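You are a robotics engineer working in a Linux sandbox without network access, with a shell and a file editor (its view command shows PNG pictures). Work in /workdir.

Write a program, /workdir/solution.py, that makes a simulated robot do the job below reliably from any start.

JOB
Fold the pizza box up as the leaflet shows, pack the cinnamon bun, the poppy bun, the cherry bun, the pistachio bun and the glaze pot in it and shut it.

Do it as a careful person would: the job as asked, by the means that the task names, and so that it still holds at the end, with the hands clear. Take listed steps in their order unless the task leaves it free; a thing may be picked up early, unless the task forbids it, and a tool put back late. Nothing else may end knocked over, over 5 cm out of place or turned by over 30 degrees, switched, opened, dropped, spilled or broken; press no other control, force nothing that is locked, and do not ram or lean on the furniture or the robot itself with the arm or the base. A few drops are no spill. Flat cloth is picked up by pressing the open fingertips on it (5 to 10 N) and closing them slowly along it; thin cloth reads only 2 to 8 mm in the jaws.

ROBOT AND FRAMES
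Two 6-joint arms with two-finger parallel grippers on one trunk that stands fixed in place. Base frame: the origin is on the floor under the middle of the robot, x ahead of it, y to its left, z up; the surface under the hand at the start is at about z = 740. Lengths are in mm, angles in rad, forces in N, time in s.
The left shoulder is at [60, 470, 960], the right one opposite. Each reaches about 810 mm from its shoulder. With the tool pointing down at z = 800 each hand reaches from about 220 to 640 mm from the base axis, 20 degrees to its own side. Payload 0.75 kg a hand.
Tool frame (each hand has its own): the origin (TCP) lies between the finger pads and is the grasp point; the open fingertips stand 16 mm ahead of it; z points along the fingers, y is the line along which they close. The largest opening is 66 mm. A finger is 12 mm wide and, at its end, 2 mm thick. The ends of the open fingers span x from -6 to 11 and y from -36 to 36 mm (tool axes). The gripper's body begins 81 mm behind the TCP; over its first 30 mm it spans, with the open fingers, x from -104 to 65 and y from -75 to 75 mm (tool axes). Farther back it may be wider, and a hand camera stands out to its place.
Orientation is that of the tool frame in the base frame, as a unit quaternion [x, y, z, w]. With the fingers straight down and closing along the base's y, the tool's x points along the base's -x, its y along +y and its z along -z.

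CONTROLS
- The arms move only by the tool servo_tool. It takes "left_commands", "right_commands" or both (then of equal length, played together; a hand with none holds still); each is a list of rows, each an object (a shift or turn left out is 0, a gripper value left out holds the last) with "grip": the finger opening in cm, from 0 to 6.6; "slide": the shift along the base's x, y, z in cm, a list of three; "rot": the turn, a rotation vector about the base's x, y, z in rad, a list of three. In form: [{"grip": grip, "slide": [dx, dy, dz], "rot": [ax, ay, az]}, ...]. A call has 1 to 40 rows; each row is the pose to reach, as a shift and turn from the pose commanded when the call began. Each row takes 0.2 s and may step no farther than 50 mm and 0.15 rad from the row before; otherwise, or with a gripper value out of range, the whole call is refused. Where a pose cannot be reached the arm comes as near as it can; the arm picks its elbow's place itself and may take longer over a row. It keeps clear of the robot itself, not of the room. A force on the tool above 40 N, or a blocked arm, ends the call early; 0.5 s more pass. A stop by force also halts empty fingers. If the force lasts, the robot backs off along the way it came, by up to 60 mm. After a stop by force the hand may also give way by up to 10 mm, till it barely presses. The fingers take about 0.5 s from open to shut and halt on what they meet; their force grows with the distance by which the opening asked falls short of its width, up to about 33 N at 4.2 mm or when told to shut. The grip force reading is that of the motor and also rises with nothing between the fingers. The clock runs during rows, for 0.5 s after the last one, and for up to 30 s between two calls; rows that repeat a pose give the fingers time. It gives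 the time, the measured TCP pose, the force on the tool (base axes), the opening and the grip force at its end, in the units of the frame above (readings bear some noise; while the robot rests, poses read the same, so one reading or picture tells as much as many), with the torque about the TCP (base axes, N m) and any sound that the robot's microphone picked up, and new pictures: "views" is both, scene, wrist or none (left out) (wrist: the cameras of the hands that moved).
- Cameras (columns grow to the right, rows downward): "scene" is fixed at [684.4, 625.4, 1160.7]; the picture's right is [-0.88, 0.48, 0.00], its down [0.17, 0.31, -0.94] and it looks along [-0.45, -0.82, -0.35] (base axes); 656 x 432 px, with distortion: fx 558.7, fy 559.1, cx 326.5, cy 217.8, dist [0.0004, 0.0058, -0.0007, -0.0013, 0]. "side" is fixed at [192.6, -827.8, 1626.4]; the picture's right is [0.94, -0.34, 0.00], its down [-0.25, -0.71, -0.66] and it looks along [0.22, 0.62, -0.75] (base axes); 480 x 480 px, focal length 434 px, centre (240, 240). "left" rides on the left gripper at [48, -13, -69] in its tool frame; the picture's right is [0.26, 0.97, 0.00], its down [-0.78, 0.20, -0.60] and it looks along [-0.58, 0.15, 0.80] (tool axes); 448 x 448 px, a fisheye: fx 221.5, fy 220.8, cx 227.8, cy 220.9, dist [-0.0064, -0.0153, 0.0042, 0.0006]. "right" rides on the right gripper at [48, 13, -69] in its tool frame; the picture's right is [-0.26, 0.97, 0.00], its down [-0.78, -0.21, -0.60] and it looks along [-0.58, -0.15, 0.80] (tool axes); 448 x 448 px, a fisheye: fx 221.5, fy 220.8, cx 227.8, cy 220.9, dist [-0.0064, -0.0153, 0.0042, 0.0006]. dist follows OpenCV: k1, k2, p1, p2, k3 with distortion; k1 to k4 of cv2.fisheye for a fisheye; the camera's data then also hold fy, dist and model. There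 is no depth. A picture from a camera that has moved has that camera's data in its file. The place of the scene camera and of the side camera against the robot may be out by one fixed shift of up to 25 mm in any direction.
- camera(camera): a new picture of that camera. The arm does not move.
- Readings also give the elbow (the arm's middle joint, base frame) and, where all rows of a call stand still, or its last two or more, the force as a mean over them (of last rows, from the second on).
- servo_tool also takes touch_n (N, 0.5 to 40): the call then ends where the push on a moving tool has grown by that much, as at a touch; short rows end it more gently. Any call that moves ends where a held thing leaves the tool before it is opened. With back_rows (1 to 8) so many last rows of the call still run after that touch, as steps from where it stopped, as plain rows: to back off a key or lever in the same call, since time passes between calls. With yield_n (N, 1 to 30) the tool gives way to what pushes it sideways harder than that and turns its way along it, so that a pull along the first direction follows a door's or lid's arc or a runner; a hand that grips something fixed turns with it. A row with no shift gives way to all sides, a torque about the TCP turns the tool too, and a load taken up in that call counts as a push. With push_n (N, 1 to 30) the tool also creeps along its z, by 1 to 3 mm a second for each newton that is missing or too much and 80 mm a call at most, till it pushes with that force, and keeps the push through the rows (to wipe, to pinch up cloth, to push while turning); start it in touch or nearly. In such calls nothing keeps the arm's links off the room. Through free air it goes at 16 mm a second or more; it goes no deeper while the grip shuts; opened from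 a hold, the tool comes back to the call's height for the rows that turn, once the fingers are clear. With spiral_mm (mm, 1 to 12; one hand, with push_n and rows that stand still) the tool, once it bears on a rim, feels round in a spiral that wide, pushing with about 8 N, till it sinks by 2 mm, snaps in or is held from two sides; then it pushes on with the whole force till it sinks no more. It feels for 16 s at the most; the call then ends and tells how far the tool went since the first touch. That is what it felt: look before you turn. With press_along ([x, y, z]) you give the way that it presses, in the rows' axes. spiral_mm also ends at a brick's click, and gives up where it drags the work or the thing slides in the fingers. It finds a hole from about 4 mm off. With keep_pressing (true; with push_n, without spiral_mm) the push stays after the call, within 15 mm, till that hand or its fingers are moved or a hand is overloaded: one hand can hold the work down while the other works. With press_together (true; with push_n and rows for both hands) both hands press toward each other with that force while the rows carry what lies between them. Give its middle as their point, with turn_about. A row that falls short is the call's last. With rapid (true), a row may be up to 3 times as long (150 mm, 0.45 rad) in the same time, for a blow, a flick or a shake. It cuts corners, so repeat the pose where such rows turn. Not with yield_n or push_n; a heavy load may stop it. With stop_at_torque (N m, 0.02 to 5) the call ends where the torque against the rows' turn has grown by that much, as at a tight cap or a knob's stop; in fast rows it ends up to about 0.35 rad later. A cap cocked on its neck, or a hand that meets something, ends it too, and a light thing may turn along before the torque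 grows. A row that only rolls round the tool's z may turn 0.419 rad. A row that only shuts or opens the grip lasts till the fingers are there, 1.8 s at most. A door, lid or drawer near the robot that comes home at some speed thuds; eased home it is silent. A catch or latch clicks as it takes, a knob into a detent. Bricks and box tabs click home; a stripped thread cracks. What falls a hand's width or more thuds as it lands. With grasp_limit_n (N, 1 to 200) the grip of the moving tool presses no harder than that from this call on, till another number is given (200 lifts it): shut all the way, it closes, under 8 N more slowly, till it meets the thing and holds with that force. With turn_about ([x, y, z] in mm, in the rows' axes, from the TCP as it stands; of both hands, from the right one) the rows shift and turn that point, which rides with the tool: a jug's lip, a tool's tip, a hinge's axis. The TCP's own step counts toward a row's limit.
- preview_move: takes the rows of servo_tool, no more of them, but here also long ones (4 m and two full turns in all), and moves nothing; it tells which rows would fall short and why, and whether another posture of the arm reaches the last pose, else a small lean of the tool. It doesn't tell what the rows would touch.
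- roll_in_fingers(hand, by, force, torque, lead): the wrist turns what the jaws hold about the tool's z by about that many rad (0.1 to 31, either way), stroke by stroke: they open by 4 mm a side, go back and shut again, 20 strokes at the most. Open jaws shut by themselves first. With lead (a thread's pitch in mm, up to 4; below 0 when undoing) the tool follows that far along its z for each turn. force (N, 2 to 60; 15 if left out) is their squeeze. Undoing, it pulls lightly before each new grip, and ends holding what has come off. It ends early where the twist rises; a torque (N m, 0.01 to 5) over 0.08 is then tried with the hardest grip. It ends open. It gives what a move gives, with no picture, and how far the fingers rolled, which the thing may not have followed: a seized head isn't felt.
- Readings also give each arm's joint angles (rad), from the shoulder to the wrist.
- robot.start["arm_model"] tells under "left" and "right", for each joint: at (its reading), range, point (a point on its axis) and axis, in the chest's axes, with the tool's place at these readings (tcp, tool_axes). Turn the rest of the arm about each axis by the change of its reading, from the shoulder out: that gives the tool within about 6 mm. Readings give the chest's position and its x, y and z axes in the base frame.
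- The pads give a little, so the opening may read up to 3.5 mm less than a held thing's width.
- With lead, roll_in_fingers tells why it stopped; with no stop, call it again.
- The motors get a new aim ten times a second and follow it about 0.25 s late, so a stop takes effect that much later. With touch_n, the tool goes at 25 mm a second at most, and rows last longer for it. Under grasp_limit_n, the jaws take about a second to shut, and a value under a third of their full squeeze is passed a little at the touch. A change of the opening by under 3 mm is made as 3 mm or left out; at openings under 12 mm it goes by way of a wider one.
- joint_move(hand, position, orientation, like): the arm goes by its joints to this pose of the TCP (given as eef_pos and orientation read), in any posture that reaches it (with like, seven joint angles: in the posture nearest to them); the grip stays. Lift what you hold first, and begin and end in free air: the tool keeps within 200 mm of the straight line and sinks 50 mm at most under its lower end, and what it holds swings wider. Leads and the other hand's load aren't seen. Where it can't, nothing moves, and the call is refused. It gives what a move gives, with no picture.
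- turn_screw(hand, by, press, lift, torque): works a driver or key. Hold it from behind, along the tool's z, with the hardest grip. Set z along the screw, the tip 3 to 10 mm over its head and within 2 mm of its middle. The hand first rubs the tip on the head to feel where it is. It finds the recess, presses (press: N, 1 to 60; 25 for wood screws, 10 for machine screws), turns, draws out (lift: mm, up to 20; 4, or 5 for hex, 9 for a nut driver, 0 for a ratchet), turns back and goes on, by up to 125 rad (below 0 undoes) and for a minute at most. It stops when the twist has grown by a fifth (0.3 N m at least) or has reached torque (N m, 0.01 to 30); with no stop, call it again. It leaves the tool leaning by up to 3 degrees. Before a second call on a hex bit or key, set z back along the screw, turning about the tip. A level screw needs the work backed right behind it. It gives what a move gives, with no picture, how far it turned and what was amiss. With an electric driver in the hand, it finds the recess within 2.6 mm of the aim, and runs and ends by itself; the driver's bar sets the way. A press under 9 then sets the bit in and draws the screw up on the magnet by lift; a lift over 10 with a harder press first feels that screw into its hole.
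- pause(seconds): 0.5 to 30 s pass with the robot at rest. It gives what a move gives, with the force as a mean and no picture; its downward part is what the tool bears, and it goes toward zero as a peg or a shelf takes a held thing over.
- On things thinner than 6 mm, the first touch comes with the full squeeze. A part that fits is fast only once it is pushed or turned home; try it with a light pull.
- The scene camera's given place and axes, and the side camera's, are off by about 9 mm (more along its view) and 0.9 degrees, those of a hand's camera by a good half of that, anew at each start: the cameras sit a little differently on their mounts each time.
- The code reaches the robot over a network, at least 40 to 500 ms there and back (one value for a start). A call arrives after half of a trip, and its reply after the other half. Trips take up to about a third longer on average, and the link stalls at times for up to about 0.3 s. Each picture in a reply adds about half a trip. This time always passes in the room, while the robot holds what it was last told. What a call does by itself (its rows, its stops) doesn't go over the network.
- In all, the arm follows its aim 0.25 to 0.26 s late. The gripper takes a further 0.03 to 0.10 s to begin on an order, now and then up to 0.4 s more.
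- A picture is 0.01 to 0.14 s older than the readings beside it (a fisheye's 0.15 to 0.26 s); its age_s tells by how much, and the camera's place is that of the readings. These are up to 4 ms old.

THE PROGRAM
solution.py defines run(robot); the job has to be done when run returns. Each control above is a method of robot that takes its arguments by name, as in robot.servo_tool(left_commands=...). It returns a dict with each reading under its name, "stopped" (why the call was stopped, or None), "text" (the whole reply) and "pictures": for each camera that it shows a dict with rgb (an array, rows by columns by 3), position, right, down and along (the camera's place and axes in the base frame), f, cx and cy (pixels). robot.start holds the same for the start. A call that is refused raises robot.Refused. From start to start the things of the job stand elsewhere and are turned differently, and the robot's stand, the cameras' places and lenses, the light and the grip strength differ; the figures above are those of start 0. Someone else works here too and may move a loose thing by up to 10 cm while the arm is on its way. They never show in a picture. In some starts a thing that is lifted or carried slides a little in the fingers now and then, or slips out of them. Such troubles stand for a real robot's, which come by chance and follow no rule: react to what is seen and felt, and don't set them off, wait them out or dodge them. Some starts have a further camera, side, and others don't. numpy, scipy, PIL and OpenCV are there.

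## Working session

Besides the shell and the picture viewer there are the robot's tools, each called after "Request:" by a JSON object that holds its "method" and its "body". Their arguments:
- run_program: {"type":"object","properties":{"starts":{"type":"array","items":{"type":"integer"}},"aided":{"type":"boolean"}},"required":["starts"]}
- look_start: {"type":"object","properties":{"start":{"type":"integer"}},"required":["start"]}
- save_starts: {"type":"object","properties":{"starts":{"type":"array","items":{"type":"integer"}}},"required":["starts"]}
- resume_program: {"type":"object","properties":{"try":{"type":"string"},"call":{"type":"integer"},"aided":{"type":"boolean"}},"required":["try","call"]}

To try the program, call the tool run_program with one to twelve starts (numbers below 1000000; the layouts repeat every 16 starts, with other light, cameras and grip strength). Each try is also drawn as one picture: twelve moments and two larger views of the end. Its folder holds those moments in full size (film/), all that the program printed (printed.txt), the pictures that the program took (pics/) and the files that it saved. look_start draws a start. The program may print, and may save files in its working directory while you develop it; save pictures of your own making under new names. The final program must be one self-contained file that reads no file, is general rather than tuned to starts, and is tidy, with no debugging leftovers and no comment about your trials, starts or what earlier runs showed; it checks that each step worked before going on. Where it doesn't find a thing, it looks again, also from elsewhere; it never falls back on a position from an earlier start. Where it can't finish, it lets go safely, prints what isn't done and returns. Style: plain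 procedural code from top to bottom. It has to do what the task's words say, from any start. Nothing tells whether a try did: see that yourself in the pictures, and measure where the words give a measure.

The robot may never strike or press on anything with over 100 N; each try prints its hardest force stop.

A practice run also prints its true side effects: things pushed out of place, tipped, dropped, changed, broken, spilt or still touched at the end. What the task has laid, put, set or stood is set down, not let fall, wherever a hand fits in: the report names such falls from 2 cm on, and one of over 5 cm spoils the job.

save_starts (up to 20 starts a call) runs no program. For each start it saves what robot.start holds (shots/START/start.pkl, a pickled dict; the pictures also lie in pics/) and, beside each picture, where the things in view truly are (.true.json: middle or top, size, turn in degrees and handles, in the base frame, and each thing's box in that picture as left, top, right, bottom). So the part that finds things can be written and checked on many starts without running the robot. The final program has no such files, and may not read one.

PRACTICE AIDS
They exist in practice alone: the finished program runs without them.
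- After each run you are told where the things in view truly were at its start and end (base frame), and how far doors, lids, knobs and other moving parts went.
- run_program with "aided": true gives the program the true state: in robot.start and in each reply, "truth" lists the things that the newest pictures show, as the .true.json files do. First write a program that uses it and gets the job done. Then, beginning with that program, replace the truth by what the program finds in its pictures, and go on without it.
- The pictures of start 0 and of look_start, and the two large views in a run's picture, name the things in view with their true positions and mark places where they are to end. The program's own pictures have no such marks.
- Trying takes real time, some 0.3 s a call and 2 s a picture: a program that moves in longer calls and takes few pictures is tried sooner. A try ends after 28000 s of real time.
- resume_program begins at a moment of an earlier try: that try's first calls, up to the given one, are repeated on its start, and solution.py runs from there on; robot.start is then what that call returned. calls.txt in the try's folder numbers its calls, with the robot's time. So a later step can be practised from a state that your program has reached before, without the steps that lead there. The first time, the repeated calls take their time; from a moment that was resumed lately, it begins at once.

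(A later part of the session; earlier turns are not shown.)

```bash
cd /workdir && cat core.py dbg.py
```

```text
import re
from contextlib import suppress
from itertools import product
import numpy as np
import cv2
from scipy.ndimage import map_coordinates, gaussian_filter1d
from scipy.optimize import least_squares
from scipy.spatial.transform import Rotation

TABLE = 740.0
UP = np.array([0.0, 0.0, 1.0])
TIP = 16.0
JOINT_LO = np.array([-3.054, -1.815, 0.035, -3.054, -1.832, -3.054])
JOINT_HI = np.array([3.054, 1.221, 3.106, 3.054, 2.199, 3.054])
JOINT_STIFFNESS = np.array([150.0, 260.0, 430.0, 62.0, 100.0, 14.0])
GEAR_LOSS = np.array([0.0, 0.35, 0.35, 0.0, 0.0, 0.0])
SHOULDER = {"left": (60.0, 470.0), "right": (60.0, -470.0)}
ARM = {}
NOW = {}


class Stuck(Exception):
    """The job can't be carried on."""


class Hindered(Exception):
    """A move was stopped, or is beyond the arm."""


def unit(v):
    v = np.asarray(v, float)
    return v / np.linalg.norm(v)


def rot_x(a):
    return np.array([[1, 0, 0], [0, np.cos(a), -np.sin(a)], [0, np.sin(a), np.cos(a)]])


def rot_y(a):
    return np.array([[np.cos(a), 0, np.sin(a)], [0, 1, 0], [-np.sin(a), 0, np.cos(a)]])


def rot_z(a):
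    return np.array([[np.cos(a), -np.sin(a), 0], [np.sin(a), np.cos(a), 0], [0, 0, 1]])


def turn(rotvec):
    return Rotation.from_rotvec(rotvec).as_matrix()


def turn_between(R0, R1):
    return Rotation.from_matrix(R1 @ R0.T).as_rotvec()


def tool_axes(along, closing):
    z = unit(along)
    y = unit(np.asarray(closing, float) - z * (z @ closing))
    return np.column_stack([np.cross(y, z), y, z])


def forward(hand, q, jacobian=False):
    """Fingertip pose of an ideal arm at the joint angles q."""
    s = -1 if hand == "left" else 1
    shoulder = np.array([60.0, -470.0 * s, 960.0])
    R1 = rot_z(s * q[0])
    R2 = R1 @ rot_y(q[1])
    elbow = shoulder + R2 @ [59.7, 0, 300]
    R3 = R2 @ rot_y(q[2])
    wrist = elbow + 300 * R3[:, 2]
    R4 = R3 @ rot_z(s * q[3])
    R = R4 @ rot_y(q[4]) @ rot_z(s * q[5])
    tip = wrist + (199.7 + TIP) * R[:, 2]
    if not jacobian:
        return tip, R
    axes = np.array([s * UP, R1[:, 1], R1[:, 1], s * R3[:, 2], R4[:, 1], s * R[:, 2]])
    return np.cross(axes, tip - np.array([shoulder, shoulder, elbow, wrist, wrist, wrist])).T


def inverse(hand, tip, R):
    """Joint angles of an ideal arm for a fingertip pose, or None beyond its reach."""
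    s = -1 if hand == "left" else 1
    w = tip - (199.7 + TIP) * R[:, 2] - [60.0, -470.0 * s, 960.0]
    upper, fore, kink = np.hypot(59.7, 300), 300.0, np.arctan2(59.7, 300)
    c = (w @ w - upper ** 2 - fore ** 2) / (2 * upper * fore)
    if abs(c) > 1:
        return None
    bend, heading = np.arccos(c), np.arctan2(w[1], w[0])
    q2 = np.arctan2(np.hypot(w[0], w[1]), w[2]) - np.arctan2(fore * np.sin(bend), upper + fore * c) - kink
    M = (rot_z(heading) @ rot_y(q2 + bend + kink)).T @ R
    return np.array([s * heading, q2, bend + kink, s * np.arctan2(M[1, 2], M[0, 2]),
                     np.arccos(np.clip(M[2, 2], -1, 1)), s * np.arctan2(M[2, 1], -M[2, 0])])


def true_pose(hand, q=None, cal=None):
    """Calibrated fingertip pose. cal: joint offsets (6), shift of the arm (3), camera shift (3) and turn (3)."""
    cal = ARM[hand]["cal"] if cal is None else cal
    tip, R = forward(hand, (ARM[hand]["q"] if q is None else q) + cal[:6])
    return tip + cal[6:9], R


def joints_for(hand, tip, R):
    cal = ARM[hand]["cal"]
    q = inverse(hand, np.asarray(tip, float) - cal[6:9], R)
    return None if q is None else q - cal[:6]


def joint_lag(hand, q, side):
    """Reading minus command that friction leaves; side is +1 for a joint that was rising, -1 for a falling one."""
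    radius, lever = 306 * np.sin(q[1] + 0.196) + 300 * np.sin(q[1] + q[2]), -forward(hand, q, True)[2]
    rising = np.array([-2.7, 0.0254 * radius - 7.1, -2.7, 0.04 * lever[3] - 2.7, -3.5, -4.3])
    falling = np.array([2.7, 0.087 * radius + 3.9, 0.029 * lever[2] + 4.9, 0.05 * lever[3] + 1, 4.0, 2.2])
    return (rising * (1 + side) + falling * (1 - side)) / 2000


def take(reply):
    NOW["reply"] = reply
    NOW["clicks"] += sum(line.count("click") for line in reply["text"].split("\n") if line.startswith("heard"))
    for hand, arm in ARM.items():
        arm["q"] = np.array(reply[hand + "_joint angles"], float)[[0, 1, 3, 4, 5, 6]]
        arm["width"] = reply[hand + "_grip_width"]
    return reply


def in_rows(poses):
    """Puts poses in between wherever a step from one to the next is too long for a row."""
    rows = {hand: [] for hand in poses}
    for i in range(len(next(iter(poses.values())))):
        ends = {hand: (poses[hand][i - 1] if i else ARM[hand]["sent"], poses[hand][i]) for hand in poses}
        parts = 1 + int(max(max(np.linalg.norm(b[0] - a[0]) / 48, np.linalg.norm(turn_between(a[1], b[1])) / 0.145) for a, b in ends.values()))
        for hand, (a, b) in ends.items():
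            rows[hand] += [(a[0] + (b[0] - a[0]) * u, turn(turn_between(a[1], b[1]) * u) @ a[1], b[2]) for u in np.arange(1, parts + 1) / parts]
    return rows


def send(commands, carrying=False, **options):
    """Plays equally long lists of (joint command, opening) for one or both hands.
    Card that yields in the jaws reads as a lost hold, which counts only while something is carried."""
    rows = {hand: [forward(hand, q) + (grip,) for q, grip in steps] for hand, steps in commands.items()}
    rows = {hand: [(tip - TIP * R[:, 2], R, grip) for tip, R, grip in poses] for hand, poses in rows.items()}
    while all(rows.values()):
        rows, call, done = in_rows(rows), dict(options), 40
        for hand, poses in rows.items():
            p0, R0 = ARM[hand]["sent"]
            call[hand + "_commands"] = [{"slide": ((p - p0) / 10).tolist(), "rot": turn_between(R0, R).tolist(), "grip": grip / 10}
                                        for p, R, grip in poses[:40]]
            ARM[hand]["sent"] = poses[:40][-1][:2]
        reply = take(NOW["robot"].servo_tool(**call))
        short = [hand for hand in ARM if reply["stopped"] or hand + " hand out of reach" in reply["text"]]
        for hand in short:
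            ARM[hand]["sent"] = np.array(reply[hand + "_eef_pos"], float), Rotation.from_quat(reply[hand + "_orientation"]).as_matrix()
            ARM[hand]["unsure"] = True
        yielded = re.search(r"stopped in row (\d+).*held thing left", reply["text"])
        if yielded and not carrying:
            note("~")
            done = min(int(yielded.group(1)), len(next(iter(rows.values()))) - 1)
        elif short:
            note("SHORT %s" % [l[:130] for l in reply["text"].split("\n") if "out of reach" in l or "stopped" in l])
            for hand in short:
                ARM[hand]["aim"], ARM[hand]["trim"] = true_pose(hand), np.zeros(6)
            raise Hindered
        rows = {hand: poses[done:] for hand, poses in rows.items()}


def step(tip, R, grip=None, force=None):
    return np.asarray(tip, float), R, grip, force


def follow(paths, **options):
    """Moves the hands along lists of steps, one a row, making up for joint friction and adding the forces asked.
    The fingers answer sooner than the arm, so they get their orders a row later."""
    count = max(len(path) + (path[-1][2] not in (None, path[-2][2] if len(path) > 1 else ARM[hand]["grip"])) for hand, path in paths.items())
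    commands = {}
    for hand, path in paths.items():
        arm = ARM[hand]
        before = joints_for(hand, *arm["aim"])
        before = arm["q"] if before is None else before
        commands[hand] = []
        for tip, R, grip, force in path + path[-1:] * (count - len(path)):
            q = joints_for(hand, tip, R)
            if q is None:
                note("NOREACH")
                raise Hindered
            arm["side"] = np.clip(arm["side"] + (q - before) / 0.0015, -1, 1)
            arm["trim"] = arm["trim"] * np.exp(-np.abs(q - before) / 0.03)
            command = q - joint_lag(hand, q, arm["side"]) + arm["trim"]
            if force is not None:
                command = command + forward(hand, q, True).T @ force / 1000 / JOINT_STIFFNESS * (1 - GEAR_LOSS * arm["side"])
            commands[hand].append((command, arm["grip"]))
            arm["grip"] = arm["grip"] if grip is None else float(np.clip(grip, 0, 66))
            before = q
        arm["aim"] = path[-1][:2]
    send(commands, **options)


def line(start, end, speed=120, grip=None, force=None):
    """Steps from one pose to another at about that many mm a second."""
    (p0, R0), (p1, R1) = start[:2], end[:2]
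    p1, spin = np.asarray(p1, float), turn_between(R0, R1)
    count = int(np.ceil(max(np.linalg.norm(p1 - p0) / (0.2 * speed), np.linalg.norm(spin) / min(0.125, speed / 600), 0.5)))
    return [step(p0 + (p1 - p0) * u, turn(spin * u) @ R0, grip, force) for u in np.arange(1, count + 1) / count]


def move(hand, tip, R=None, speed=120, grip=None, force=None, hold=0, **options):
    aim = ARM[hand]["aim"]
    path = line(aim, (tip, aim[1] if R is None else R), speed, grip, force)
    follow({hand: path + path[-1:] * hold}, **options)


def wait(seconds):
    return take(NOW["robot"].pause(seconds=seconds))


def settle(hand, tolerance=1.2, tries=3):
    """In free air, trims the joint commands till the fingertips are at their aim."""
    arm = ARM[hand]
    for _ in range(tries):
        if np.linalg.norm(true_pose(hand)[0] - arm["aim"][0]) < tolerance:
            return
        miss = joints_for(hand, *arm["aim"]) - arm["q"]
        off = np.abs(miss) > 0.0012
        onward = off & (miss * arm["side"] > 0)
        arm["trim"] = np.where(onward, arm["trim"] + np.clip(miss, -0.02, 0.02), np.where(off, 0, arm["trim"]))
        arm["side"] = np.where(off, np.sign(miss), arm["side"])
        follow({hand: [step(*arm["aim"])] * 2})


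def jump(hand, tip, R):
    """Goes by the joints to a pose in free air; the commanded pose is known exactly afterwards."""
    arm = ARM[hand]
    q = joints_for(hand, tip, R)
    arm["side"], arm["trim"] = np.sign(q - arm["q"]), np.zeros(6)
    command = q - joint_lag(hand, q, arm["side"])
    p, Rc = forward(hand, command)
    p = p - TIP * Rc[:, 2]
    try:
        take(NOW["robot"].joint_move(hand=hand, position=p.tolist(), orientation=Rotation.from_matrix(Rc).as_quat().tolist(),
                                     like=np.insert(command, 2, 0).tolist()))
    except NOW["robot"].Refused:
        note("REFUSED")
        return
    arm["sent"], arm["aim"], arm["unsure"] = (p, Rc), (np.asarray(tip, float), R), False


def begin(robot):
    NOW.update(robot=robot, clicks=0)
    for hand in ("left", "right"):
        ARM[hand] = {"cal": np.zeros(15), "side": np.zeros(6), "trim": np.zeros(6), "grip": 66.0, "unsure": True}
    take(robot.start)
    for hand, arm in ARM.items():
        arm["aim"] = true_pose(hand)
        arm["sent"] = (arm["aim"][0] - TIP * arm["aim"][1][:, 2], arm["aim"][1])
        picture, R = robot.start["pictures"][hand], Rotation.from_quat(robot.start[hand + "_orientation"]).as_matrix()
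        axes = Rotation.from_matrix(np.column_stack([picture[key] for key in ("right", "down", "along")])).as_matrix()
        arm["mount"] = R.T @ axes, R.T @ np.subtract(picture["position"], robot.start[hand + "_eef_pos"]) - TIP * UP


HAND_POINTS = np.array([[x, y, z] for x in (-20, 20) for y in (-77, 77) for z in (-89, -118)]
                       + [[64, y, z] for y in (-30, 30) for z in (-84, -110)]
                       + [[-106, y, z] for y in (-25, 25) for z in (-110, -153)]
                       + [[x, y, -215] for x in (-45, 45) for y in (-45, 45)], float)


def leeway(hand, path):
    """How well a path can be followed: the least distance from a joint's end in rad, below zero if it can't."""
    least, before = 1.0, None
    for tip, R in (s[:2] for s in path):
        q = joints_for(hand, tip, R)
        if q is None or (before is not None and np.abs(q - before).max() > 2.0):
            return -1.0
        points = tip + HAND_POINTS @ R.T
        bench = np.maximum(points[:, 0] - 180, points[:, 2] - 845).min()
        base = np.hypot(points[:, 0] - 60, np.abs(points[:, 1]) - 470).min() - 120
        least = min(least, (q - JOINT_LO).min() - 0.06, (JOINT_HI - q).min() - 0.06, q[4] - 0.25, (q[2] - 0.35) / 2, bench / 100, base / 100)
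        before = q
    return least


def travel(hand, tip, R, grip=None, height=TABLE + 130):
    """Up, across at a safe height and down to a pose in free air. On the way across all joints turn evenly."""
    (here, R_here), there = ARM[hand]["aim"][:2], np.asarray(tip, float)
    up, over = np.r_[here[:2], max(height, here[2])], np.r_[there[:2], max(height, there[2])]
    first, last = (next((q for q in (joints_for(hand, high + (low - high) * u, axes) for u in (0, 0.3, 0.6, 1)) if q is not None), None)
                   for high, low, axes in ((up, here, R_here), (over, there, R)))
    if first is None or last is None:
        raise Hindered
    (up, _), (over, _) = true_pose(hand, first), true_pose(hand, last)
    count = int(max(np.linalg.norm(over - up) / 40, np.abs(last - first).max() / 0.13)) + 1
    across = []
    for u in np.arange(1, count + 1) / count:
        point, axes = true_pose(hand, first + (last - first) * u)
        raised = np.r_[point[:2], max(point[2], up[2] + (over[2] - up[2]) * u)]
        across.append(step(point if joints_for(hand, raised, axes) is None else raised, axes, grip))
    rise = line((here, R_here), (up, R_here), 150)
    if ARM[hand]["unsure"]:
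        follow({hand: rise})
        jump(hand, up, R_here)
        rise = []
    follow({hand: rise + across + line((over, R), (there, R), 150, grip)})


def draw_back(hand):
    """A hand that is down at its work opens a little and backs out, along its fingers or else by the shoulder."""
    arm = ARM[hand]
    tip, R = arm["aim"] = true_pose(hand)
    for end in ((tip - 50 * R[:, 2], R), true_pose(hand, arm["q"] - [0, 0.12, 0, 0, 0, 0])) if tip[2] < TABLE + 200 else ():
        with suppress(Hindered):
            return follow({hand: [step(*arm["aim"], arm["width"] + 12)] * 4 + line(arm["aim"], end, 50)})


def attempt(work, *details):
    """Does a piece of work and tells whether it ran to its end; if not, the hands draw back."""
    with suppress(Hindered):
        work(*details)
        return True
    for hand in ("right", "left"):
        draw_back(hand)
    return False

import pickle, traceback, base64, zlib, time
np.set_printoptions(precision=1,suppress=True,linewidth=200)
_pr=print
def print(*a,**k):
    with open('notes.txt','a') as f: _pr(*a,**k,file=f)
TR={};LOG=[];DB={'calls':0,'gauge':(0j,1+0j),'fresh':[],'heard':[],'tag':None,'fix':True,'cp':{}}
def alias(n):
    n=n[10:]
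    return 'flap' if 'flap' in n else n.replace('lid wing','wing')
def short(n): return ''.join(w[0] for w in n.split())
class Spy:
    def __init__(s,r): s.r=r; s.start=r.start; s.Refused=r.Refused; s.got(r.start)
    def got(s,o):
        if 'truth' in o:
            DB['fresh']=[t['name'] for t in o['truth']]
            for t in o['truth']: TR[t['name']]={**t,'call':DB['calls']}
        DB['heard']+=[l[7:] for l in o.get('text','').split('\n') if l.startswith('heard')]
    def __getattr__(s,name):
        def call(**k):
            DB['calls']+=1; o=getattr(s.r,name)(**k); s.got(o)
            if name!='camera': DB['moved']=DB['calls']
            if name=='camera' and k['camera'] in ARM:
                hand=k['camera']; p=o['pictures'][hand]
                LOG.append(dict(hand=hand,q=ARM[hand]['q'].copy(),cal=ARM[hand]['cal'].copy(),mount=ARM[hand]['mount'],tag=DB['tag'],truth=dict(TR),fresh=DB['fresh'],call=DB['calls'],gauge=DB['gauge'],
                    box=(BOX['at'].copy(),BOX['yaw']),angle=dict(ANGLE),t=NOW['reply']['time_s'],pic={**{k:v for k,v in p.items() if k!='rgb'},'png':cv2.imencode('.png',p['rgb'])[1]}))
            return o
        return call
def dump(): pickle.dump(LOG,open('log.pkl','wb')); pickle.dump(DB['cp'],open('cp.pkl','wb'))
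def true_angles(): return {alias(k):t['now'] for k,t in TR.items() if 'now' in t}
def mine(p): return DB['gauge'][0]+DB['gauge'][1]*complex(*p[:2])
def true_box(since):
    A=true_angles(); loc={'pizza box':0,'pizza box right side':91.5,'pizza box left side':-91.5,'pizza box front wall':-96.5j,'pizza box back wall':96.5j}
    if abs(A.get('back wall',0))<3 and abs(A.get('lid',0))<3: loc.update({'pizza box lid':149.7j,'pizza box lid flap':333.2j,'pizza box right lid wing':87+241.5j,'pizza box left lid wing':-87+241.5j})
    P=[(v,mine(TR[k].get('pivot',TR[k]['centre']))) for k,v in loc.items() if k in TR and TR[k]['call']>=since]
    if len(P)<2: return None
    a,b=np.array(P).T; r=((b-b.mean())*np.conj(a-a.mean())).sum(); r/=abs(r); c=b.mean()-r*a.mean()
    return np.array([c.real,c.imag,TABLE]),np.angle(r)%(2*np.pi)
def tangle(name):
    A=true_angles()
    return A.get(name,0)+(0.88*A.get('inner wall',0) if name=='wall top' and ANGLE['inner wall']<.1 else 0)
def note(tag,what=None):
    A=true_angles(); a=''
    if isinstance(what,tuple) and what[0]=='look': DB['tag']=what[1]; DB['since']=DB['calls']+1; return
    if isinstance(what,tuple) and what[0]=='thing':
        f=what[1]; G=[(k,mine(TR[k]['centre'])-complex(*f[:2])) for k in GOODS if k in TR]
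        if G:
            k,e=min(G,key=lambda g:abs(g[1])); my=[n for n in THINGS if THINGS[n] is f]
            a='%s:%.0f,%.0f,%.0f%s'%(k[:3],-e.real,-e.imag,f[2]+(14 if 'pot' in k else 12)-TR[k]['centre'][2],'' if my==[k] else '!NAME')
    elif what=='heard': a=str(DB['heard']); DB['heard']=[]
    elif not TR or what is None: pass
    elif what=='roll': a='%.0f/%.0f/%.0f'%tuple(A.get(k,0) for k in ('front wall','wall top','inner wall'))
    elif what=='lid': a=':'+'/'.join('%.0f'%A.get(k,-99) for k in ('back wall','lid','flap','right wing','left wing'))
    elif isinstance(what,tuple):
        s='right' if what[0]>0 else 'left'; a='%.0f/%.0f'%(A.get('%s %s ear'%(s,'front' if what[1]<0 else 'back'),0),A.get(s+' side',0))
    elif what=='wall top': a='=%.0f/%.0f'%(A.get('wall top',0),A.get('inner wall',0))
    else: a='=%.0f'%tangle(what)
    print(tag+a,end=' ')
_track=track
def track(views,ranges,*a,**k):
    ok=_track(views,ranges,*a,**k); LOG[-1].update(ranges=ranges,nviews=len(views),since=DB.get('since',0))
    print('\n|'+' '.join('%s %.0f'%(short(n),np.degrees(ANGLE[n]))+('(%.0f)'%tangle(n) if TR else '') for n in ranges),'f%.0f/%d'%(100*NOW['fit'][0],NOW['fit'][1]),end=' ')
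    tb=true_box(DB.get('since',0)) if TR else None
    if tb:
        c=on_box(*np.mean(PANELS[DB['tag']][1],0)) if DB['tag'] in PANELS else BOX['at']
        e=c-tb[0]-rot_z(tb[1]-BOX['yaw'])@(c-BOX['at']); print('e%.1f,%.1f,%.1f'%(e[0],e[1],np.degrees(BOX['yaw']-tb[1])),end=' ')
        if DB['fix'] and np.linalg.norm(e)>6: BOX['at'],BOX['yaw']=tb; print('FIXBOX',end=' '); ok=True
    if TR and DB['fix']:
        for n in PANELS:
            key=[k for k in TR if alias(k)==n and TR[k]['call']>=DB.get('since',0)]
            if key and n!='inner wall' and n in ranges and abs(np.degrees(ANGLE[n])-tangle(n))>(6 if n in ranges else 12): print('FIX %s %.0f>%.0f'%(short(n),np.degrees(ANGLE[n]),tangle(n)),end=' '); ANGLE[n]=np.radians(tangle(n))
    return ok
_calibrate=calibrate
def calibrate(hand,*a):
    DB['tag']='cal'; since=DB['calls']; vs=_calibrate(hand,*a); c=ARM[hand]['cal']
    print('\ncal',np.degrees(c[:6]),c[6:12],np.degrees(c[12:]),end=' ')
    if TR and hand=='right' and vs:
        DB['gauge']=(0j,1+0j); at,yaw=true_box(since); r=np.exp(1j*(BOX['yaw']-yaw)); DB['gauge']=(complex(*BOX['at'][:2])-r*complex(*at[:2]),r)
        print('gauge',BOX['at'][:2]-at[:2],'%.1f'%np.degrees(BOX['yaw']-yaw),end=' ')
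    return vs
def checkpoint(tag):
    wait(0.5)
    DB['cp'][tag]=DB['calls'],zlib.compress(pickle.dumps((ARM,BOX,ANGLE,{k:np.float16(v) for k,v in CHART.items()},DB['gauge'],NOW['usual fit'])))
    print('\nCP %s call %d t=%.0f box %d,%d y%.0f'%(tag,DB['calls'],NOW['reply']['time_s'],*BOX['at'][:2],np.degrees(BOX['yaw'])),end=' ')
def restore(robot,blob):
    NOW['robot']=robot; NOW['reply']=robot.start; NOW['usual fit']=.48; NOW['clicks']=0; draw_blank(); a,b,c,d,DB['gauge'],u=pickle.loads(zlib.decompress(base64.b64decode(blob)))
    NOW['usual fit']=u or .48; ARM.update({h:{'unsure':False,**v} for h,v in a.items()}); BOX.update(b); ANGLE.update(c); CHART.update({k:np.float32(v) for k,v in d.items()})
def er(h,tag=''):
    p,R=true_pose(h); f=lambda v:','.join('%.0f'%x for x in v); print(tag,h[0],'e',f(p-ARM[h]['aim'][0]),'F',f(NOW['reply'][h+'_force']),'w',ARM[h]['width'],end=' |')
def guarded(robot,f):
    try: f(Spy(robot))
    except Stuck as e: print('\nSTUCK',e)
    except Exception: print(traceback.format_exc()[-700:])
    dump()
def diag(name,tag=''):
    p,R=true_pose('right'); (x,y),(dx,dy)=FLAPS[name][:2]; out=box_way(dx,dy); c=on_box(x,y); w=ARM['right']['width']
    f=sorted([p+R@[3.5-5*np.tanh(12*R[2,0]),s*w/2,0] for s in (1,-1)],key=lambda v:v@out); F=np.array(NOW['reply']['right_force'])
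    print('\n%s tl%.0f in %.1f,%.1f out %.1f,%.1f w%.1f g%.0f F%.0f,%.0f a%.1f'%(tag,1000*tilt_at(name),(f[0]-c)@out,f[0][2]-TABLE,(f[1]-c)@out,f[1][2]-TABLE,w,NOW['reply']['right_gripper_force'],F@out,F[2],tangle(name)),end=' ')
```

```bash
cd /workdir && cat see.py look.py
```

```text
BOX = {"at": np.array([0.0, 0.0, TABLE]), "yaw": np.pi}
CARD = 3.0
OPEN = 66.0


def whole(half):
    return half + [(-x, y) for x, y in half[::-1]]


# The blank, laid flat with the floor's middle at the origin and the lid toward +y: each panel's parent and its
# outline, which begins and ends at the ends of its crease.
PANELS = {"floor": (None, whole([(91.5, -96.5), (91.5, 96.5)])),
          "front wall": ("floor", whole([(91.5, -96.5), (91.5, -149.5)])),
          "wall top": ("front wall", whole([(88.7, -149.5), (88.7, -156.3)])),
          "inner wall": ("wall top", whole([(88.7, -156.3), (86, -206), (67, -206), (66, -209), (34, -209), (33, -206)])),
          "back wall": ("floor", whole([(91.5, 96.5), (91.5, 149.7)])),
          "lid": ("back wall", whole([(87, 149.7), (87, 333.4)])),
          "flap": ("lid", whole([(81.5, 333.4), (70, 377.7)]))}
for word, sign in (("right", 1), ("left", -1)):
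    for part, parent, outline in (
            ("side", "floor", [(91.5, -93.3), (144.5, -93.3), (144.5, 93.3), (91.5, 93.3)]),
            ("front ear", word + " side", [(94, -93.3), (94, -152.5), (132.5, -152.5), (142.5, -133), (142.5, -93.3)]),
            ("back ear", word + " side", [(94, 93.3), (94, 152.5), (132.5, 152.5), (142.5, 133), (142.5, 93.3)]),
            ("wing", "lid", [(87, 156.5), (97, 159.5), (107, 168.5), (115, 180.5), (131.5, 206.5), (131.5, 309.5), (87, 326.5)])):
        PANELS[word + " " + part] = (parent, [(sign * x, y) for x, y in outline])
ANGLE = dict.fromkeys(PANELS, 0.0)
BLANK = {}
CAL_SPREAD = np.array([0.02, 0.01, 0.02, 0.04, 0.04, 0.04, 6, 6, 3, 6, 6, 6, 0.02, 0.02, 0.02])


def on_box(x, y, z=0.0):
    return BOX["at"] + rot_z(BOX["yaw"]) @ [x, y, z]


def box_way(x, y, z=0.0):
    return rot_z(BOX["yaw"]) @ [x, y, z]


def draw_blank():
    """Draws the flat blank as a map of panels and spreads marks along its cut edges and creases."""
    label, marks, hinges = np.full((1200, 640), -1, np.int32), [], []
    for index, (parent, outline) in enumerate(PANELS.values()):
        cv2.fillPoly(label, [np.round(2 * np.array(outline) + [320, 430]).astype(np.int32)], index)
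    for index, (name, (parent, outline)) in enumerate(PANELS.items()):
        corners = np.c_[outline, np.zeros(len(outline))]
        children = [i for i, panel in enumerate(PANELS.values()) if panel[0] == name]
        for i, (a, b) in enumerate(zip(corners, np.roll(corners, -1, 0))):
            out = np.cross(unit(b - a), UP) * np.sign(cv2.contourArea(np.float32(outline), True))
            crease, count = i == len(corners) - 1, int(np.linalg.norm(b - a) / 7)
            for point in (a + (b - a) * (k + 0.5) / count for k in range(count)):
                column, row = np.round(2 * (point + 1.2 * out)[:2] + [320, 430]).astype(int)
                if label[row, column] not in children:
                    marks.append((index, list(PANELS).index(parent) if crease and parent else index, point, out))
        hinges.append((a, np.cross(UP, out)))
    BLANK.update(zip(("panel", "partner", "point", "out"), map(np.array, zip(*marks))), label=label, hinges=hinges)


def panel_frames():
    """Axes and origin of each panel's middle plane, such that flat coordinates hold in it."""
    frames = {None: (rot_z(BOX["yaw"]), BOX["at"] + CARD / 2 * UP)}
    for (name, (parent, _)), (point, axis) in zip(PANELS.items(), BLANK["hinges"]):
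        R, origin = frames[parent]
        folded = R @ cv2.Rodrigues(axis * ANGLE[name])[0]
        frames[name] = folded, origin + (R - folded) @ point
    return map(np.array, zip(*(frames[name] for name in PANELS)))


def eye(view):
    """Axes and place of the camera that took a picture."""
    arm = ARM[view["hand"]]
    tip, R = true_pose(view["hand"], view["q"])
    axes = R @ arm["mount"][0] @ cv2.Rodrigues(arm["cal"][12:])[0]
    return axes @ cv2.Rodrigues(view["nudge"][3:])[0], tip + R @ (arm["mount"][1] + arm["cal"][9:12]) + axes @ view["nudge"][:3]


def pixels(view, points):
    axes, place = eye(view)
    x, y, z = np.moveaxis((points - place) @ axes, -1, 0)
    lens, radius = view["lens"], np.hypot(x, y) + 1e-9
    angle = np.minimum(np.arctan2(radius, z), 1.5)
    scale = angle * np.polyval(np.r_[lens["dist"][::-1], 1], angle ** 2) / radius
    return np.stack([lens["cx"] + lens["f"] * x * scale, lens["cy"] + lens["fy"] * y * scale], -1)


def sample(image, at):
    return map_coordinates(image, [at[..., 1], at[..., 0]], order=1)


def as_view(hand, q, picture):
    """Card is yellower than wood, which shows in "tint" whatever the shade; "free" is what the black hands leave of the picture."""
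    rgb = picture["rgb"]
    logs = np.log(cv2.GaussianBlur(rgb.astype(np.float32), (0, 0), 0.7) + 4)
    red, green, blue = np.moveaxis(logs, -1, 0)
    black = ((red < np.log(48)) | ((red < np.log(85)) & (red - blue < 0.42))).astype(np.uint8)
    black = cv2.dilate(cv2.morphologyEx(black, cv2.MORPH_OPEN, np.ones((5, 5))), np.ones((7, 7)))
    return {"hand": hand, "q": q, "nudge": np.zeros(6), "lens": picture, "logs": logs, "free": np.float32(1 - black),
            "tint": green - red - 0.45 * (blue - green), "light": (red + green) / 2}


def card_depth(place, points):
    """How far before these points (behind them, if below zero) the line of sight from a place first meets card."""
    axes, origins = panel_frames()
    start = np.einsum("pi,pij->pj", place - origins, axes)[:, None]
    ways = np.einsum("ni,pij->pnj", points - place, axes)
    part = -start[..., 2] / np.where(np.abs(ways[..., 2]) < 1e-6, 1e-6, ways[..., 2])
    column, row = np.moveaxis(np.clip(2 * (start + part[..., None] * ways)[..., :2] + [320.5, 430.5], 0, [639, 1199]).astype(int), -1, 0)
    met = (BLANK["label"][row, column] == np.arange(len(PANELS))[:, None]) & (part > 0)
    return (1 - np.where(met, part, np.inf).min(0)) * np.linalg.norm(points - place, axis=1)


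def mark_points(index, face):
    """Marks of the blank on the card's inner (+1) or outer (-1) face; at a crease, where the two panels' faces meet."""
    axes, origins = panel_frames()
    own, normal, other = BLANK["panel"][index], axes[BLANK["panel"][index], :, 2], axes[BLANK["partner"][index], :, 2]
    mitre = (normal + other) / np.maximum(1 + (normal * other).sum(1), 0.7)[:, None]
    return origins[own] + np.einsum("nij,nj->ni", axes[own], BLANK["point"][index]) + CARD / 2 * face[:, None] * mitre


def visible_marks(view, names=PANELS):
    """The marks on these panels that a picture should show: their numbers, the face on which they show, their pixels,
    the picture's direction across the edge, and whether card stands there against something else."""
    index = np.flatnonzero(np.isin(BLANK["panel"], [list(PANELS).index(name) for name in names]))
    axes, place = next(panel_frames())[BLANK["panel"][index]], eye(view)[1]
    middle, out = mark_points(index, np.zeros(len(index))), np.einsum("nij,nj->ni", axes, BLANK["out"][index])
    across = np.cross(np.cross(out, axes[:, :, 2]), middle - place)
    across *= (np.sign((across * out).sum(1)) / np.linalg.norm(across, axis=1))[:, None]
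    bare = np.isinf(card_depth(place, middle + 4 * across)) & (BLANK["partner"][index] == BLANK["panel"][index])
    face = np.sign((np.where(bare[:, None], across, place - middle) * axes[:, :, 2]).sum(1))
    points = mark_points(index, face)
    at = pixels(view, points)
    along = pixels(view, points + np.cross(out, axes[:, :, 2])) - at
    normal = along[:, ::-1] * [-1, 1] / np.linalg.norm(along, axis=1)[:, None]
    normal *= np.sign(((pixels(view, points + across) - at) * normal).sum(1))[:, None]
    facing = np.abs(((place - middle) * axes[:, :, 2]).sum(1)) / np.linalg.norm(place - middle, axis=1)
    keep = (card_depth(place, points + across) < 2 + 2 / (facing + 0.1)) & (sample(view["free"], at) > 0.99) & (np.linalg.norm(along, axis=1) > 0.2)
    keep &= (facing > 0.08) & (bare | (points[:, 2] > TABLE + 0.4 * CARD))
    return index[keep], face[keep], at[keep], normal[keep], bare[keep]


def edges_across(view, at, normal, bare, reach):
    """Offsets, up to reach pixels either way, and strengths of the edges found across each mark."""
    offsets = np.arange(-reach - 3, reach + 3.1, 0.5)
    grid = at[:, None, None] + offsets[:, None, None] * normal[:, None, None] + np.arange(-3, 3.1, 1.5)[:, None] * (normal[:, ::-1] * [-1, 1])[:, None, None]
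    tint, light = sample(view["tint"], grid).mean(2), sample(view["light"], grid).mean(2)
    shading = np.maximum(gaussian_filter1d(light, 2.6, order=2) / 0.003, np.abs(gaussian_filter1d(light, 2.0, order=1)) / 0.02)
    strength = np.maximum(np.where(bare[:, None], -gaussian_filter1d(tint, 2.4, order=1) / 0.006, shading), 0)
    before, here, after = strength[:, 5:-7], strength[:, 6:-6], strength[:, 7:-5]
    peak = (here > before) & (here >= after) & (sample(view["free"], grid[:, 6:-6, 2]) > 0.99)
    return offsets[6:-6] + peak * 0.25 * (before - after) / np.minimum(before - 2 * here + after, -1e-9), peak * here ** 3 / (0.4 + here ** 3)


def agreement(views, names=PANELS, blur=1.0):
    """For each mark of these panels in sight, how well an edge in the picture bears it out, from 0 to 1."""
    rates = []
    for view in views:
        offsets, strengths = edges_across(view, *visible_marks(view, names)[2:], int(2.5 * blur + 1))
        rates.append((strengths * np.exp(-0.5 * (offsets / blur) ** 2)).max(1))
    return np.concatenate(rates)


def fit_edges(views, unknowns, blurs, names=PANELS):
    """Adjusts unknowns, given as (holder, key, expected value, spread), till the box's edges lie on those in the pictures."""
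    spread = np.array([unknown[3] for unknown in unknowns])
    for blur in blurs:
        marks = [visible_marks(view, names) for view in views]
        found = [edges_across(view, *seen[2:], int(2.5 * blur + 1)) for view, seen in zip(views, marks)]
        offsets, strengths = (np.concatenate(part) for part in zip(*found))
        slopes = []
        for holder, key, _, size in unknowns:
            holder[key] += size / 1000
            slopes.append(np.concatenate([((pixels(view, mark_points(index, face)) - at) * normal).sum(1) * 1000
                                          for view, (index, face, at, normal, _) in zip(views, marks)]))
            holder[key] -= size / 1000
        slopes, change = np.array(slopes).T, np.zeros(len(unknowns))
        pull = np.array([expected - holder[key] for holder, key, expected, _ in unknowns]) / spread
        for _ in range(5):
            weights = strengths * np.exp(-0.5 * ((offsets - (slopes @ change)[:, None]) / blur) ** 2)
            total = weights.sum(1)
            weighted = slopes.T * (total / (total + 0.15) / (2 * blur) ** 2)
            change = np.linalg.solve(weighted @ slopes + np.eye(len(change)), weighted @ ((weights * offsets).sum(1) / (total + 1e-9)) + pull)
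        for (holder, key, _, size), part in zip(unknowns, change):
            holder[key] += part * size


def box_unknowns():
    return [(BOX["at"], 0, BOX["at"][0], 30.0), (BOX["at"], 1, BOX["at"][1], 30.0), (BOX, "yaw", BOX["yaw"], 0.2)]


def nudge_unknowns(views, shift, swing):
    return [(view["nudge"], i, 0.0, shift if i < 3 else swing) for view in views for i in range(6)]


def search_box(views, reach, swing, stride, count=1):
    """The places and turns, around the box's last known one, with the best contrast of tint along its outline."""
    steps = np.arange(-reach, reach + 1, stride)
    shifts = np.stack(np.meshgrid(steps, steps, [0]), -1).reshape(-1, 1, 3)
    turns, score, places = np.arange(-swing, swing + 1e-3, stride / 220), 0, []
    for view in views:
        index = np.arange(0, len(BLANK["panel"]), 2)
        middle = mark_points(index, np.zeros(len(index)))
        out = stride * np.einsum("nij,nj->ni", next(panel_frames())[BLANK["panel"][index]], BLANK["out"][index])
        place = eye(view)[1] if reach < 150 else BOX["at"] + 1e4 * UP
        outline = np.isinf(card_depth(place, middle + out)) & np.isfinite(card_depth(place, middle - out))
        tint, rates = np.where(view["free"] > 0, cv2.GaussianBlur(view["tint"], (0, 0), 1.2), np.nan), []
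        for angle in turns:
            inside, outside = (pixels(view, (points[outline] - BOX["at"]) @ rot_z(angle).T + BOX["at"] + shifts) for points in (middle - out, middle + out))
            inside, outside = (cv2.remap(tint, np.float32(at), None, cv2.INTER_NEAREST, borderValue=np.nan) for at in (inside, outside))
            rates.append(np.nansum(np.clip((inside - outside) / 0.07, -1, 1) - 0.2, axis=1))
        score = score + np.array(rates)
    for _ in range(count):
        i, j = np.unravel_index(score.argmax(), score.shape)
        places.append({"at": BOX["at"] + shifts[j, 0], "yaw": (BOX["yaw"] + turns[i]) % (2 * np.pi)})
        score[np.hypot(200 * (turns - turns[i])[:, None], np.linalg.norm(shifts[:, 0] - shifts[j, 0], axis=1)) < 2.6 * stride] = -np.inf
    return places


def view_pose(target, slope, heading, distance):
    """The pose from which a hand's camera sees a point clear of the fingers; slope is the run of its sight per unit of fall."""
    R = tool_axes(np.r_[0.7 * np.asarray(slope), -1], (np.cos(heading), np.sin(heading), 0)) @ rot_y(0.12)
    return target - distance * unit(np.r_[slope, -1]) - R @ [48, 0, -85], R


def can_view(hand, pose):
    return pose[0][2] > TABLE + 90 and 260 < pose[0][0] < 420 + (pose[0][2] - TABLE) and leeway(hand, [pose, (pose[0] + 30 * UP, pose[1])]) > 0.03


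def photograph(hand, pose=None):
    if pose:
        attempt(travel, hand, *pose, OPEN)
    wait(0.6)
    return as_view(hand, ARM[hand]["q"], NOW["robot"].camera(camera=hand)["pictures"][hand])


def park(hand):
    place = np.array([340, 400 if hand == "left" else -480, TABLE + 220])
    for _ in range(3):
        if np.linalg.norm(ARM[hand]["aim"][0] - place) > 1:
            attempt(travel, hand, place, tool_axes(-UP, (0, 1, 0)))


def use_hand(hand):
    park("left" if hand == "right" else "right")
    return hand


def align(view):
    """Shifts the camera of a picture, whose place is known only roughly, till it shows the box where that is thought to be.
    Tells how well it then does."""
    (axes, place), fits = eye(view), []
    for guess in [BOX] + search_box([view], 60, 0.1, 10, 4):
        back = rot_z(BOX["yaw"] - guess["yaw"])
        view["nudge"][:] = np.r_[(BOX["at"] + back @ (place - guess["at"]) - place) @ axes, turn_between(np.eye(3), axes.T @ back @ axes)]
        fit_edges([view], nudge_unknowns([view], 20, 0.06), (14, 10, 7, 5, 3, 2, 1.5))
        rates = agreement([view])
        fits.append((rates.sum() / max(len(rates), 150), tuple(view["nudge"])))
        if fits[-1][0] > 0.5:
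            break
    view["nudge"][:] = max(fits)[1]
    return max(fits)[0]


def calibrate(hand, span, count):
    """Learns how a hand and its camera truly lie from pictures of the box, taken from many sides; span is the stretch of
    the box to look at. The right hand also settles where the box is. Returns the pictures, or none if they disagree."""
    arm, views, chance = ARM[hand], [], np.random.default_rng(0)
    unknowns = [(arm["cal"], i, 0.0, spread) for i, spread in enumerate(CAL_SPREAD)] + (box_unknowns() if hand == "right" else [])
    for _ in range(2 * count):
        poses = [view_pose(on_box(chance.uniform(-40, 40), chance.uniform(*span)), chance.uniform(-0.75, 0.75, 2),
                           chance.uniform(0, 2 * np.pi), chance.uniform(215, 300)) for _ in range(150)]
        poses = [pose for pose in poses if can_view(hand, pose) and abs(joints_for(hand, *pose)[5]) < 2.3][:25]
        taken = np.array([view["q"] for view in views] or [arm["q"]])
        view = photograph(hand, max(poses, key=lambda pose: np.linalg.norm((joints_for(hand, *pose) - taken) * [3, 3, 2, 2, 2, 0.6], axis=1).min()))
        fit = align(view)
        note("%.0f" % (100 * fit))
        if fit > 0.3:
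            views.append(view)
        if len(views) == count:
            break
    if len(views) < count:
        return []
    alone = np.array([agreement([view]).mean() for view in views])
    for slack, blurs in ((4, (2, 2)), (1, (2, 1.5, 1.2, 1))):
        fit_edges(views, unknowns + nudge_unknowns(views, 0.5 * slack, 0.003 * slack), blurs)
    together = np.array([agreement([view]).mean() for view in views]) / alone
    note("\n%s" % np.round(100 * np.sort(together)[:5]))
    if (together < 0.75).sum() > 2 or (np.abs(arm["cal"]) > 5 * CAL_SPREAD).any():
        arm["cal"][:], views = 0, []
    arm["aim"] = true_pose(hand)
    return views


def family(name):
    """A panel and all that hangs on it."""
    return [name] + [member for child, (parent, _) in PANELS.items() if parent == name for member in family(child)]


def scan_angle(views, name, low, high):
    """Sets a crease to the angle, in degrees between low and high, that the pictures bear out best."""
    rated = []
    for ANGLE[name] in np.radians(np.arange(low, high + 1, 3)):
        rated.append(((agreement(views, family(name), 1.5) - 0.3).sum(), ANGLE[name]))
    ANGLE[name] = max(rated)[1]


def track(views, ranges):
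    """Fits the box's place and its creases to pictures; the creases in ranges may have changed a lot. Tells whether it fits."""
    place, angles, fits = dict(BOX), dict(ANGLE), []
    steady = [name for name in PANELS if not any(name in family(loose) for loose in ranges)]
    for search in ((36, 0.11, 6), None, (120, 0.5, 10, 5)):
        BOX.update(place)
        ANGLE.update(angles)
        for guess in search_box(views, *search) if search else [place]:
            BOX.update(guess, at=guess["at"].copy())
            ANGLE.update(angles)
            for view in views:
                view["nudge"][:] = 0
            fit_edges(views, box_unknowns(), (9, 6, 4, 2.5, 1.5), steady)
            for name, (low, high) in ranges.items():
                scan_angle(views, name, low, high)
            creases = [(ANGLE, name, angle, 0.1 if name in ranges else 0.04) for name, angle in ANGLE.items() if name in ranges or angle > 0.05]
            fit_edges(views, box_unknowns() + creases + nudge_unknowns(views, 0.7, 0.004), (2.5, 1.5, 1.2, 1))
            fits.append((agreement(views).mean() / NOW["usual fit"], len(fits), dict(BOX), dict(ANGLE)))
            if fits[-1][0] > 0.88:
                break
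        if max(fits)[0] > 0.88:
            break
    fit, _, found, found_angles = max(fits)
    NOW["fit"] = fit, len(fits)
    BOX.update(found if fit > 0.72 else place)
    ANGLE.update(found_angles if fit > 0.72 else angles)
    NOW["usual fit"] *= fit ** 0.3 if fit > 0.72 else 1
    return fit > 0.72


def take_views(hand, target, slopes, distance=250):
    """Pictures of a point from about these directions, or from the nearest different ones that the hand can get to."""
    views, used = [], []
    shifts = sorted(product(np.arange(-6, 7) / 4, repeat=2), key=np.linalg.norm)
    for wanted in slopes:
        for slope in wanted[:2] + shifts:
            if np.linalg.norm(slope) < 1.1 and all(np.linalg.norm(slope - other) > 0.5 for other in used):
                poses = [view_pose(target, slope, heading, distance + further) for heading in np.arange(12) * np.pi / 6 for further in (0, 50)]
                poses = [pose for pose in poses if can_view(hand, pose)]
                if poses:
                    views.append(photograph(hand, min(poses, key=lambda pose: pose[0][2] / 400 + np.abs(joints_for(hand, *pose) - ARM[hand]["q"]).max() / 10)))
                    used.append(slope)
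                    break
    return views


def look_at(name, ranges=None, busy=False):
    """Finds the box again from two pictures of one of its panels, and that panel's angle; looks from elsewhere if need be.
    The left hand makes way unless it is busy."""
    hand = "right" if busy else use_hand("right")
    ranges = {name: (0, 105)} if ranges is None else ranges
    outline = np.array(PANELS[name][1])
    for distance, spin in ((250, 0), (330, 0.8), (330, -2.4)):
        target = on_box(*np.clip(outline.mean(0), [-100, -110], [100, 340]), 15)
        out = rot_z(spin) @ box_way(*np.cross(BLANK["hinges"][list(PANELS).index(name)][1], UP))
        along = np.cross(UP, out)
        along *= np.sign(along[:2] @ (target[:2] - SHOULDER[hand]))
        note("", ("look", name))
        views = take_views(hand, target, (-0.65 * out + 0.15 * along, 0.3 * out + 0.6 * along), distance)
        if views and track(views, ranges):
            return views
    raise Stuck("the box is not to be seen")


GROUND = np.stack(np.meshgrid(np.arange(100, 800, 4.0), np.arange(-900, 500, 4.0), [TABLE]), -1)[:, :, 0]
CHART = {}


def chart_table(views):
    """Maps how far each spot lies inside the table's edge, and how far from anything but the box that is on it."""
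    hues, under = [], np.zeros(GROUND.shape[:2], bool)
    for view in views:
        at, place = np.float32(pixels(view, GROUND)), eye(view)[1]
        card = np.isfinite(card_depth(place, GROUND.reshape(-1, 3))).reshape(under.shape)
        card = cv2.dilate(card.astype(np.uint8), np.ones((5, 5))) > 0
        hidden = card | (sample(view["free"], at) < 0.99) | (np.linalg.norm(GROUND - place, axis=2) > 2.2 * (place[2] - TABLE))
        hues.append(np.ma.array(np.diff(cv2.remap(view["logs"], at, None, cv2.INTER_LINEAR)), mask=np.dstack([hidden] * 2)))
        under |= card
    hue = np.ma.median(np.ma.stack(hues), 0).filled(np.nan)
    wood = (np.abs(hue - np.nanmedian(hue[under], 0) + [0, 0.05]) < [0.11, 0.18]).all(2)
    parts = cv2.connectedComponents(cv2.morphologyEx(wood.astype(np.uint8), cv2.MORPH_OPEN, np.ones((4, 4))) | (under & np.isnan(hue[..., 0])))[1]
    joined = parts == np.bincount(parts[parts > 0]).argmax()
    table = cv2.fillConvexPoly(np.zeros(under.shape, np.uint8), cv2.convexHull(cv2.findNonZero((joined & wood).astype(np.uint8))), 1)
    things = cv2.morphologyEx(cv2.erode(table, np.ones((7, 7))) & ~joined, cv2.MORPH_OPEN, np.ones((3, 3)))
    CHART["inside"] = 4 * (cv2.distanceTransform(table, cv2.DIST_L2, 5) - cv2.distanceTransform(1 - table, cv2.DIST_L2, 5))
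    CHART["clear"] = 4 * (cv2.distanceTransform(1 - things, cv2.DIST_L2, 5) - cv2.distanceTransform(things, cv2.DIST_L2, 5))


def charted(kind, points):
    return sample(CHART[kind] + 500, (points[..., :2] - GROUND[0, 0, :2]) / 4) - 500


def find_box():
    """Finds the flat blank, calibrates the right hand against it and charts the table."""
    hand, down = use_hand("right"), tool_axes(-UP, (0, 1, 0)) @ rot_y(-0.1)
    for middle in (-200, -120, -280, -200):
        survey = [photograph(hand, (np.array([400, y, TABLE + 290]), down @ rot_x(roll))) for y, roll in ((-450, 0.1), (-130, -0.35), (middle, 0))]
        BOX.update(at=np.array([420.0, middle + 50, TABLE]), yaw=np.pi)
        BOX.update(search_box(survey[2:], 220, np.pi, 14)[0])
        views = calibrate(hand, (-100, 250), 13)
        if views:
            NOW["usual fit"] = agreement(views).mean()
            return chart_table(survey + views)
    raise Stuck("the blank is not to be seen")
```

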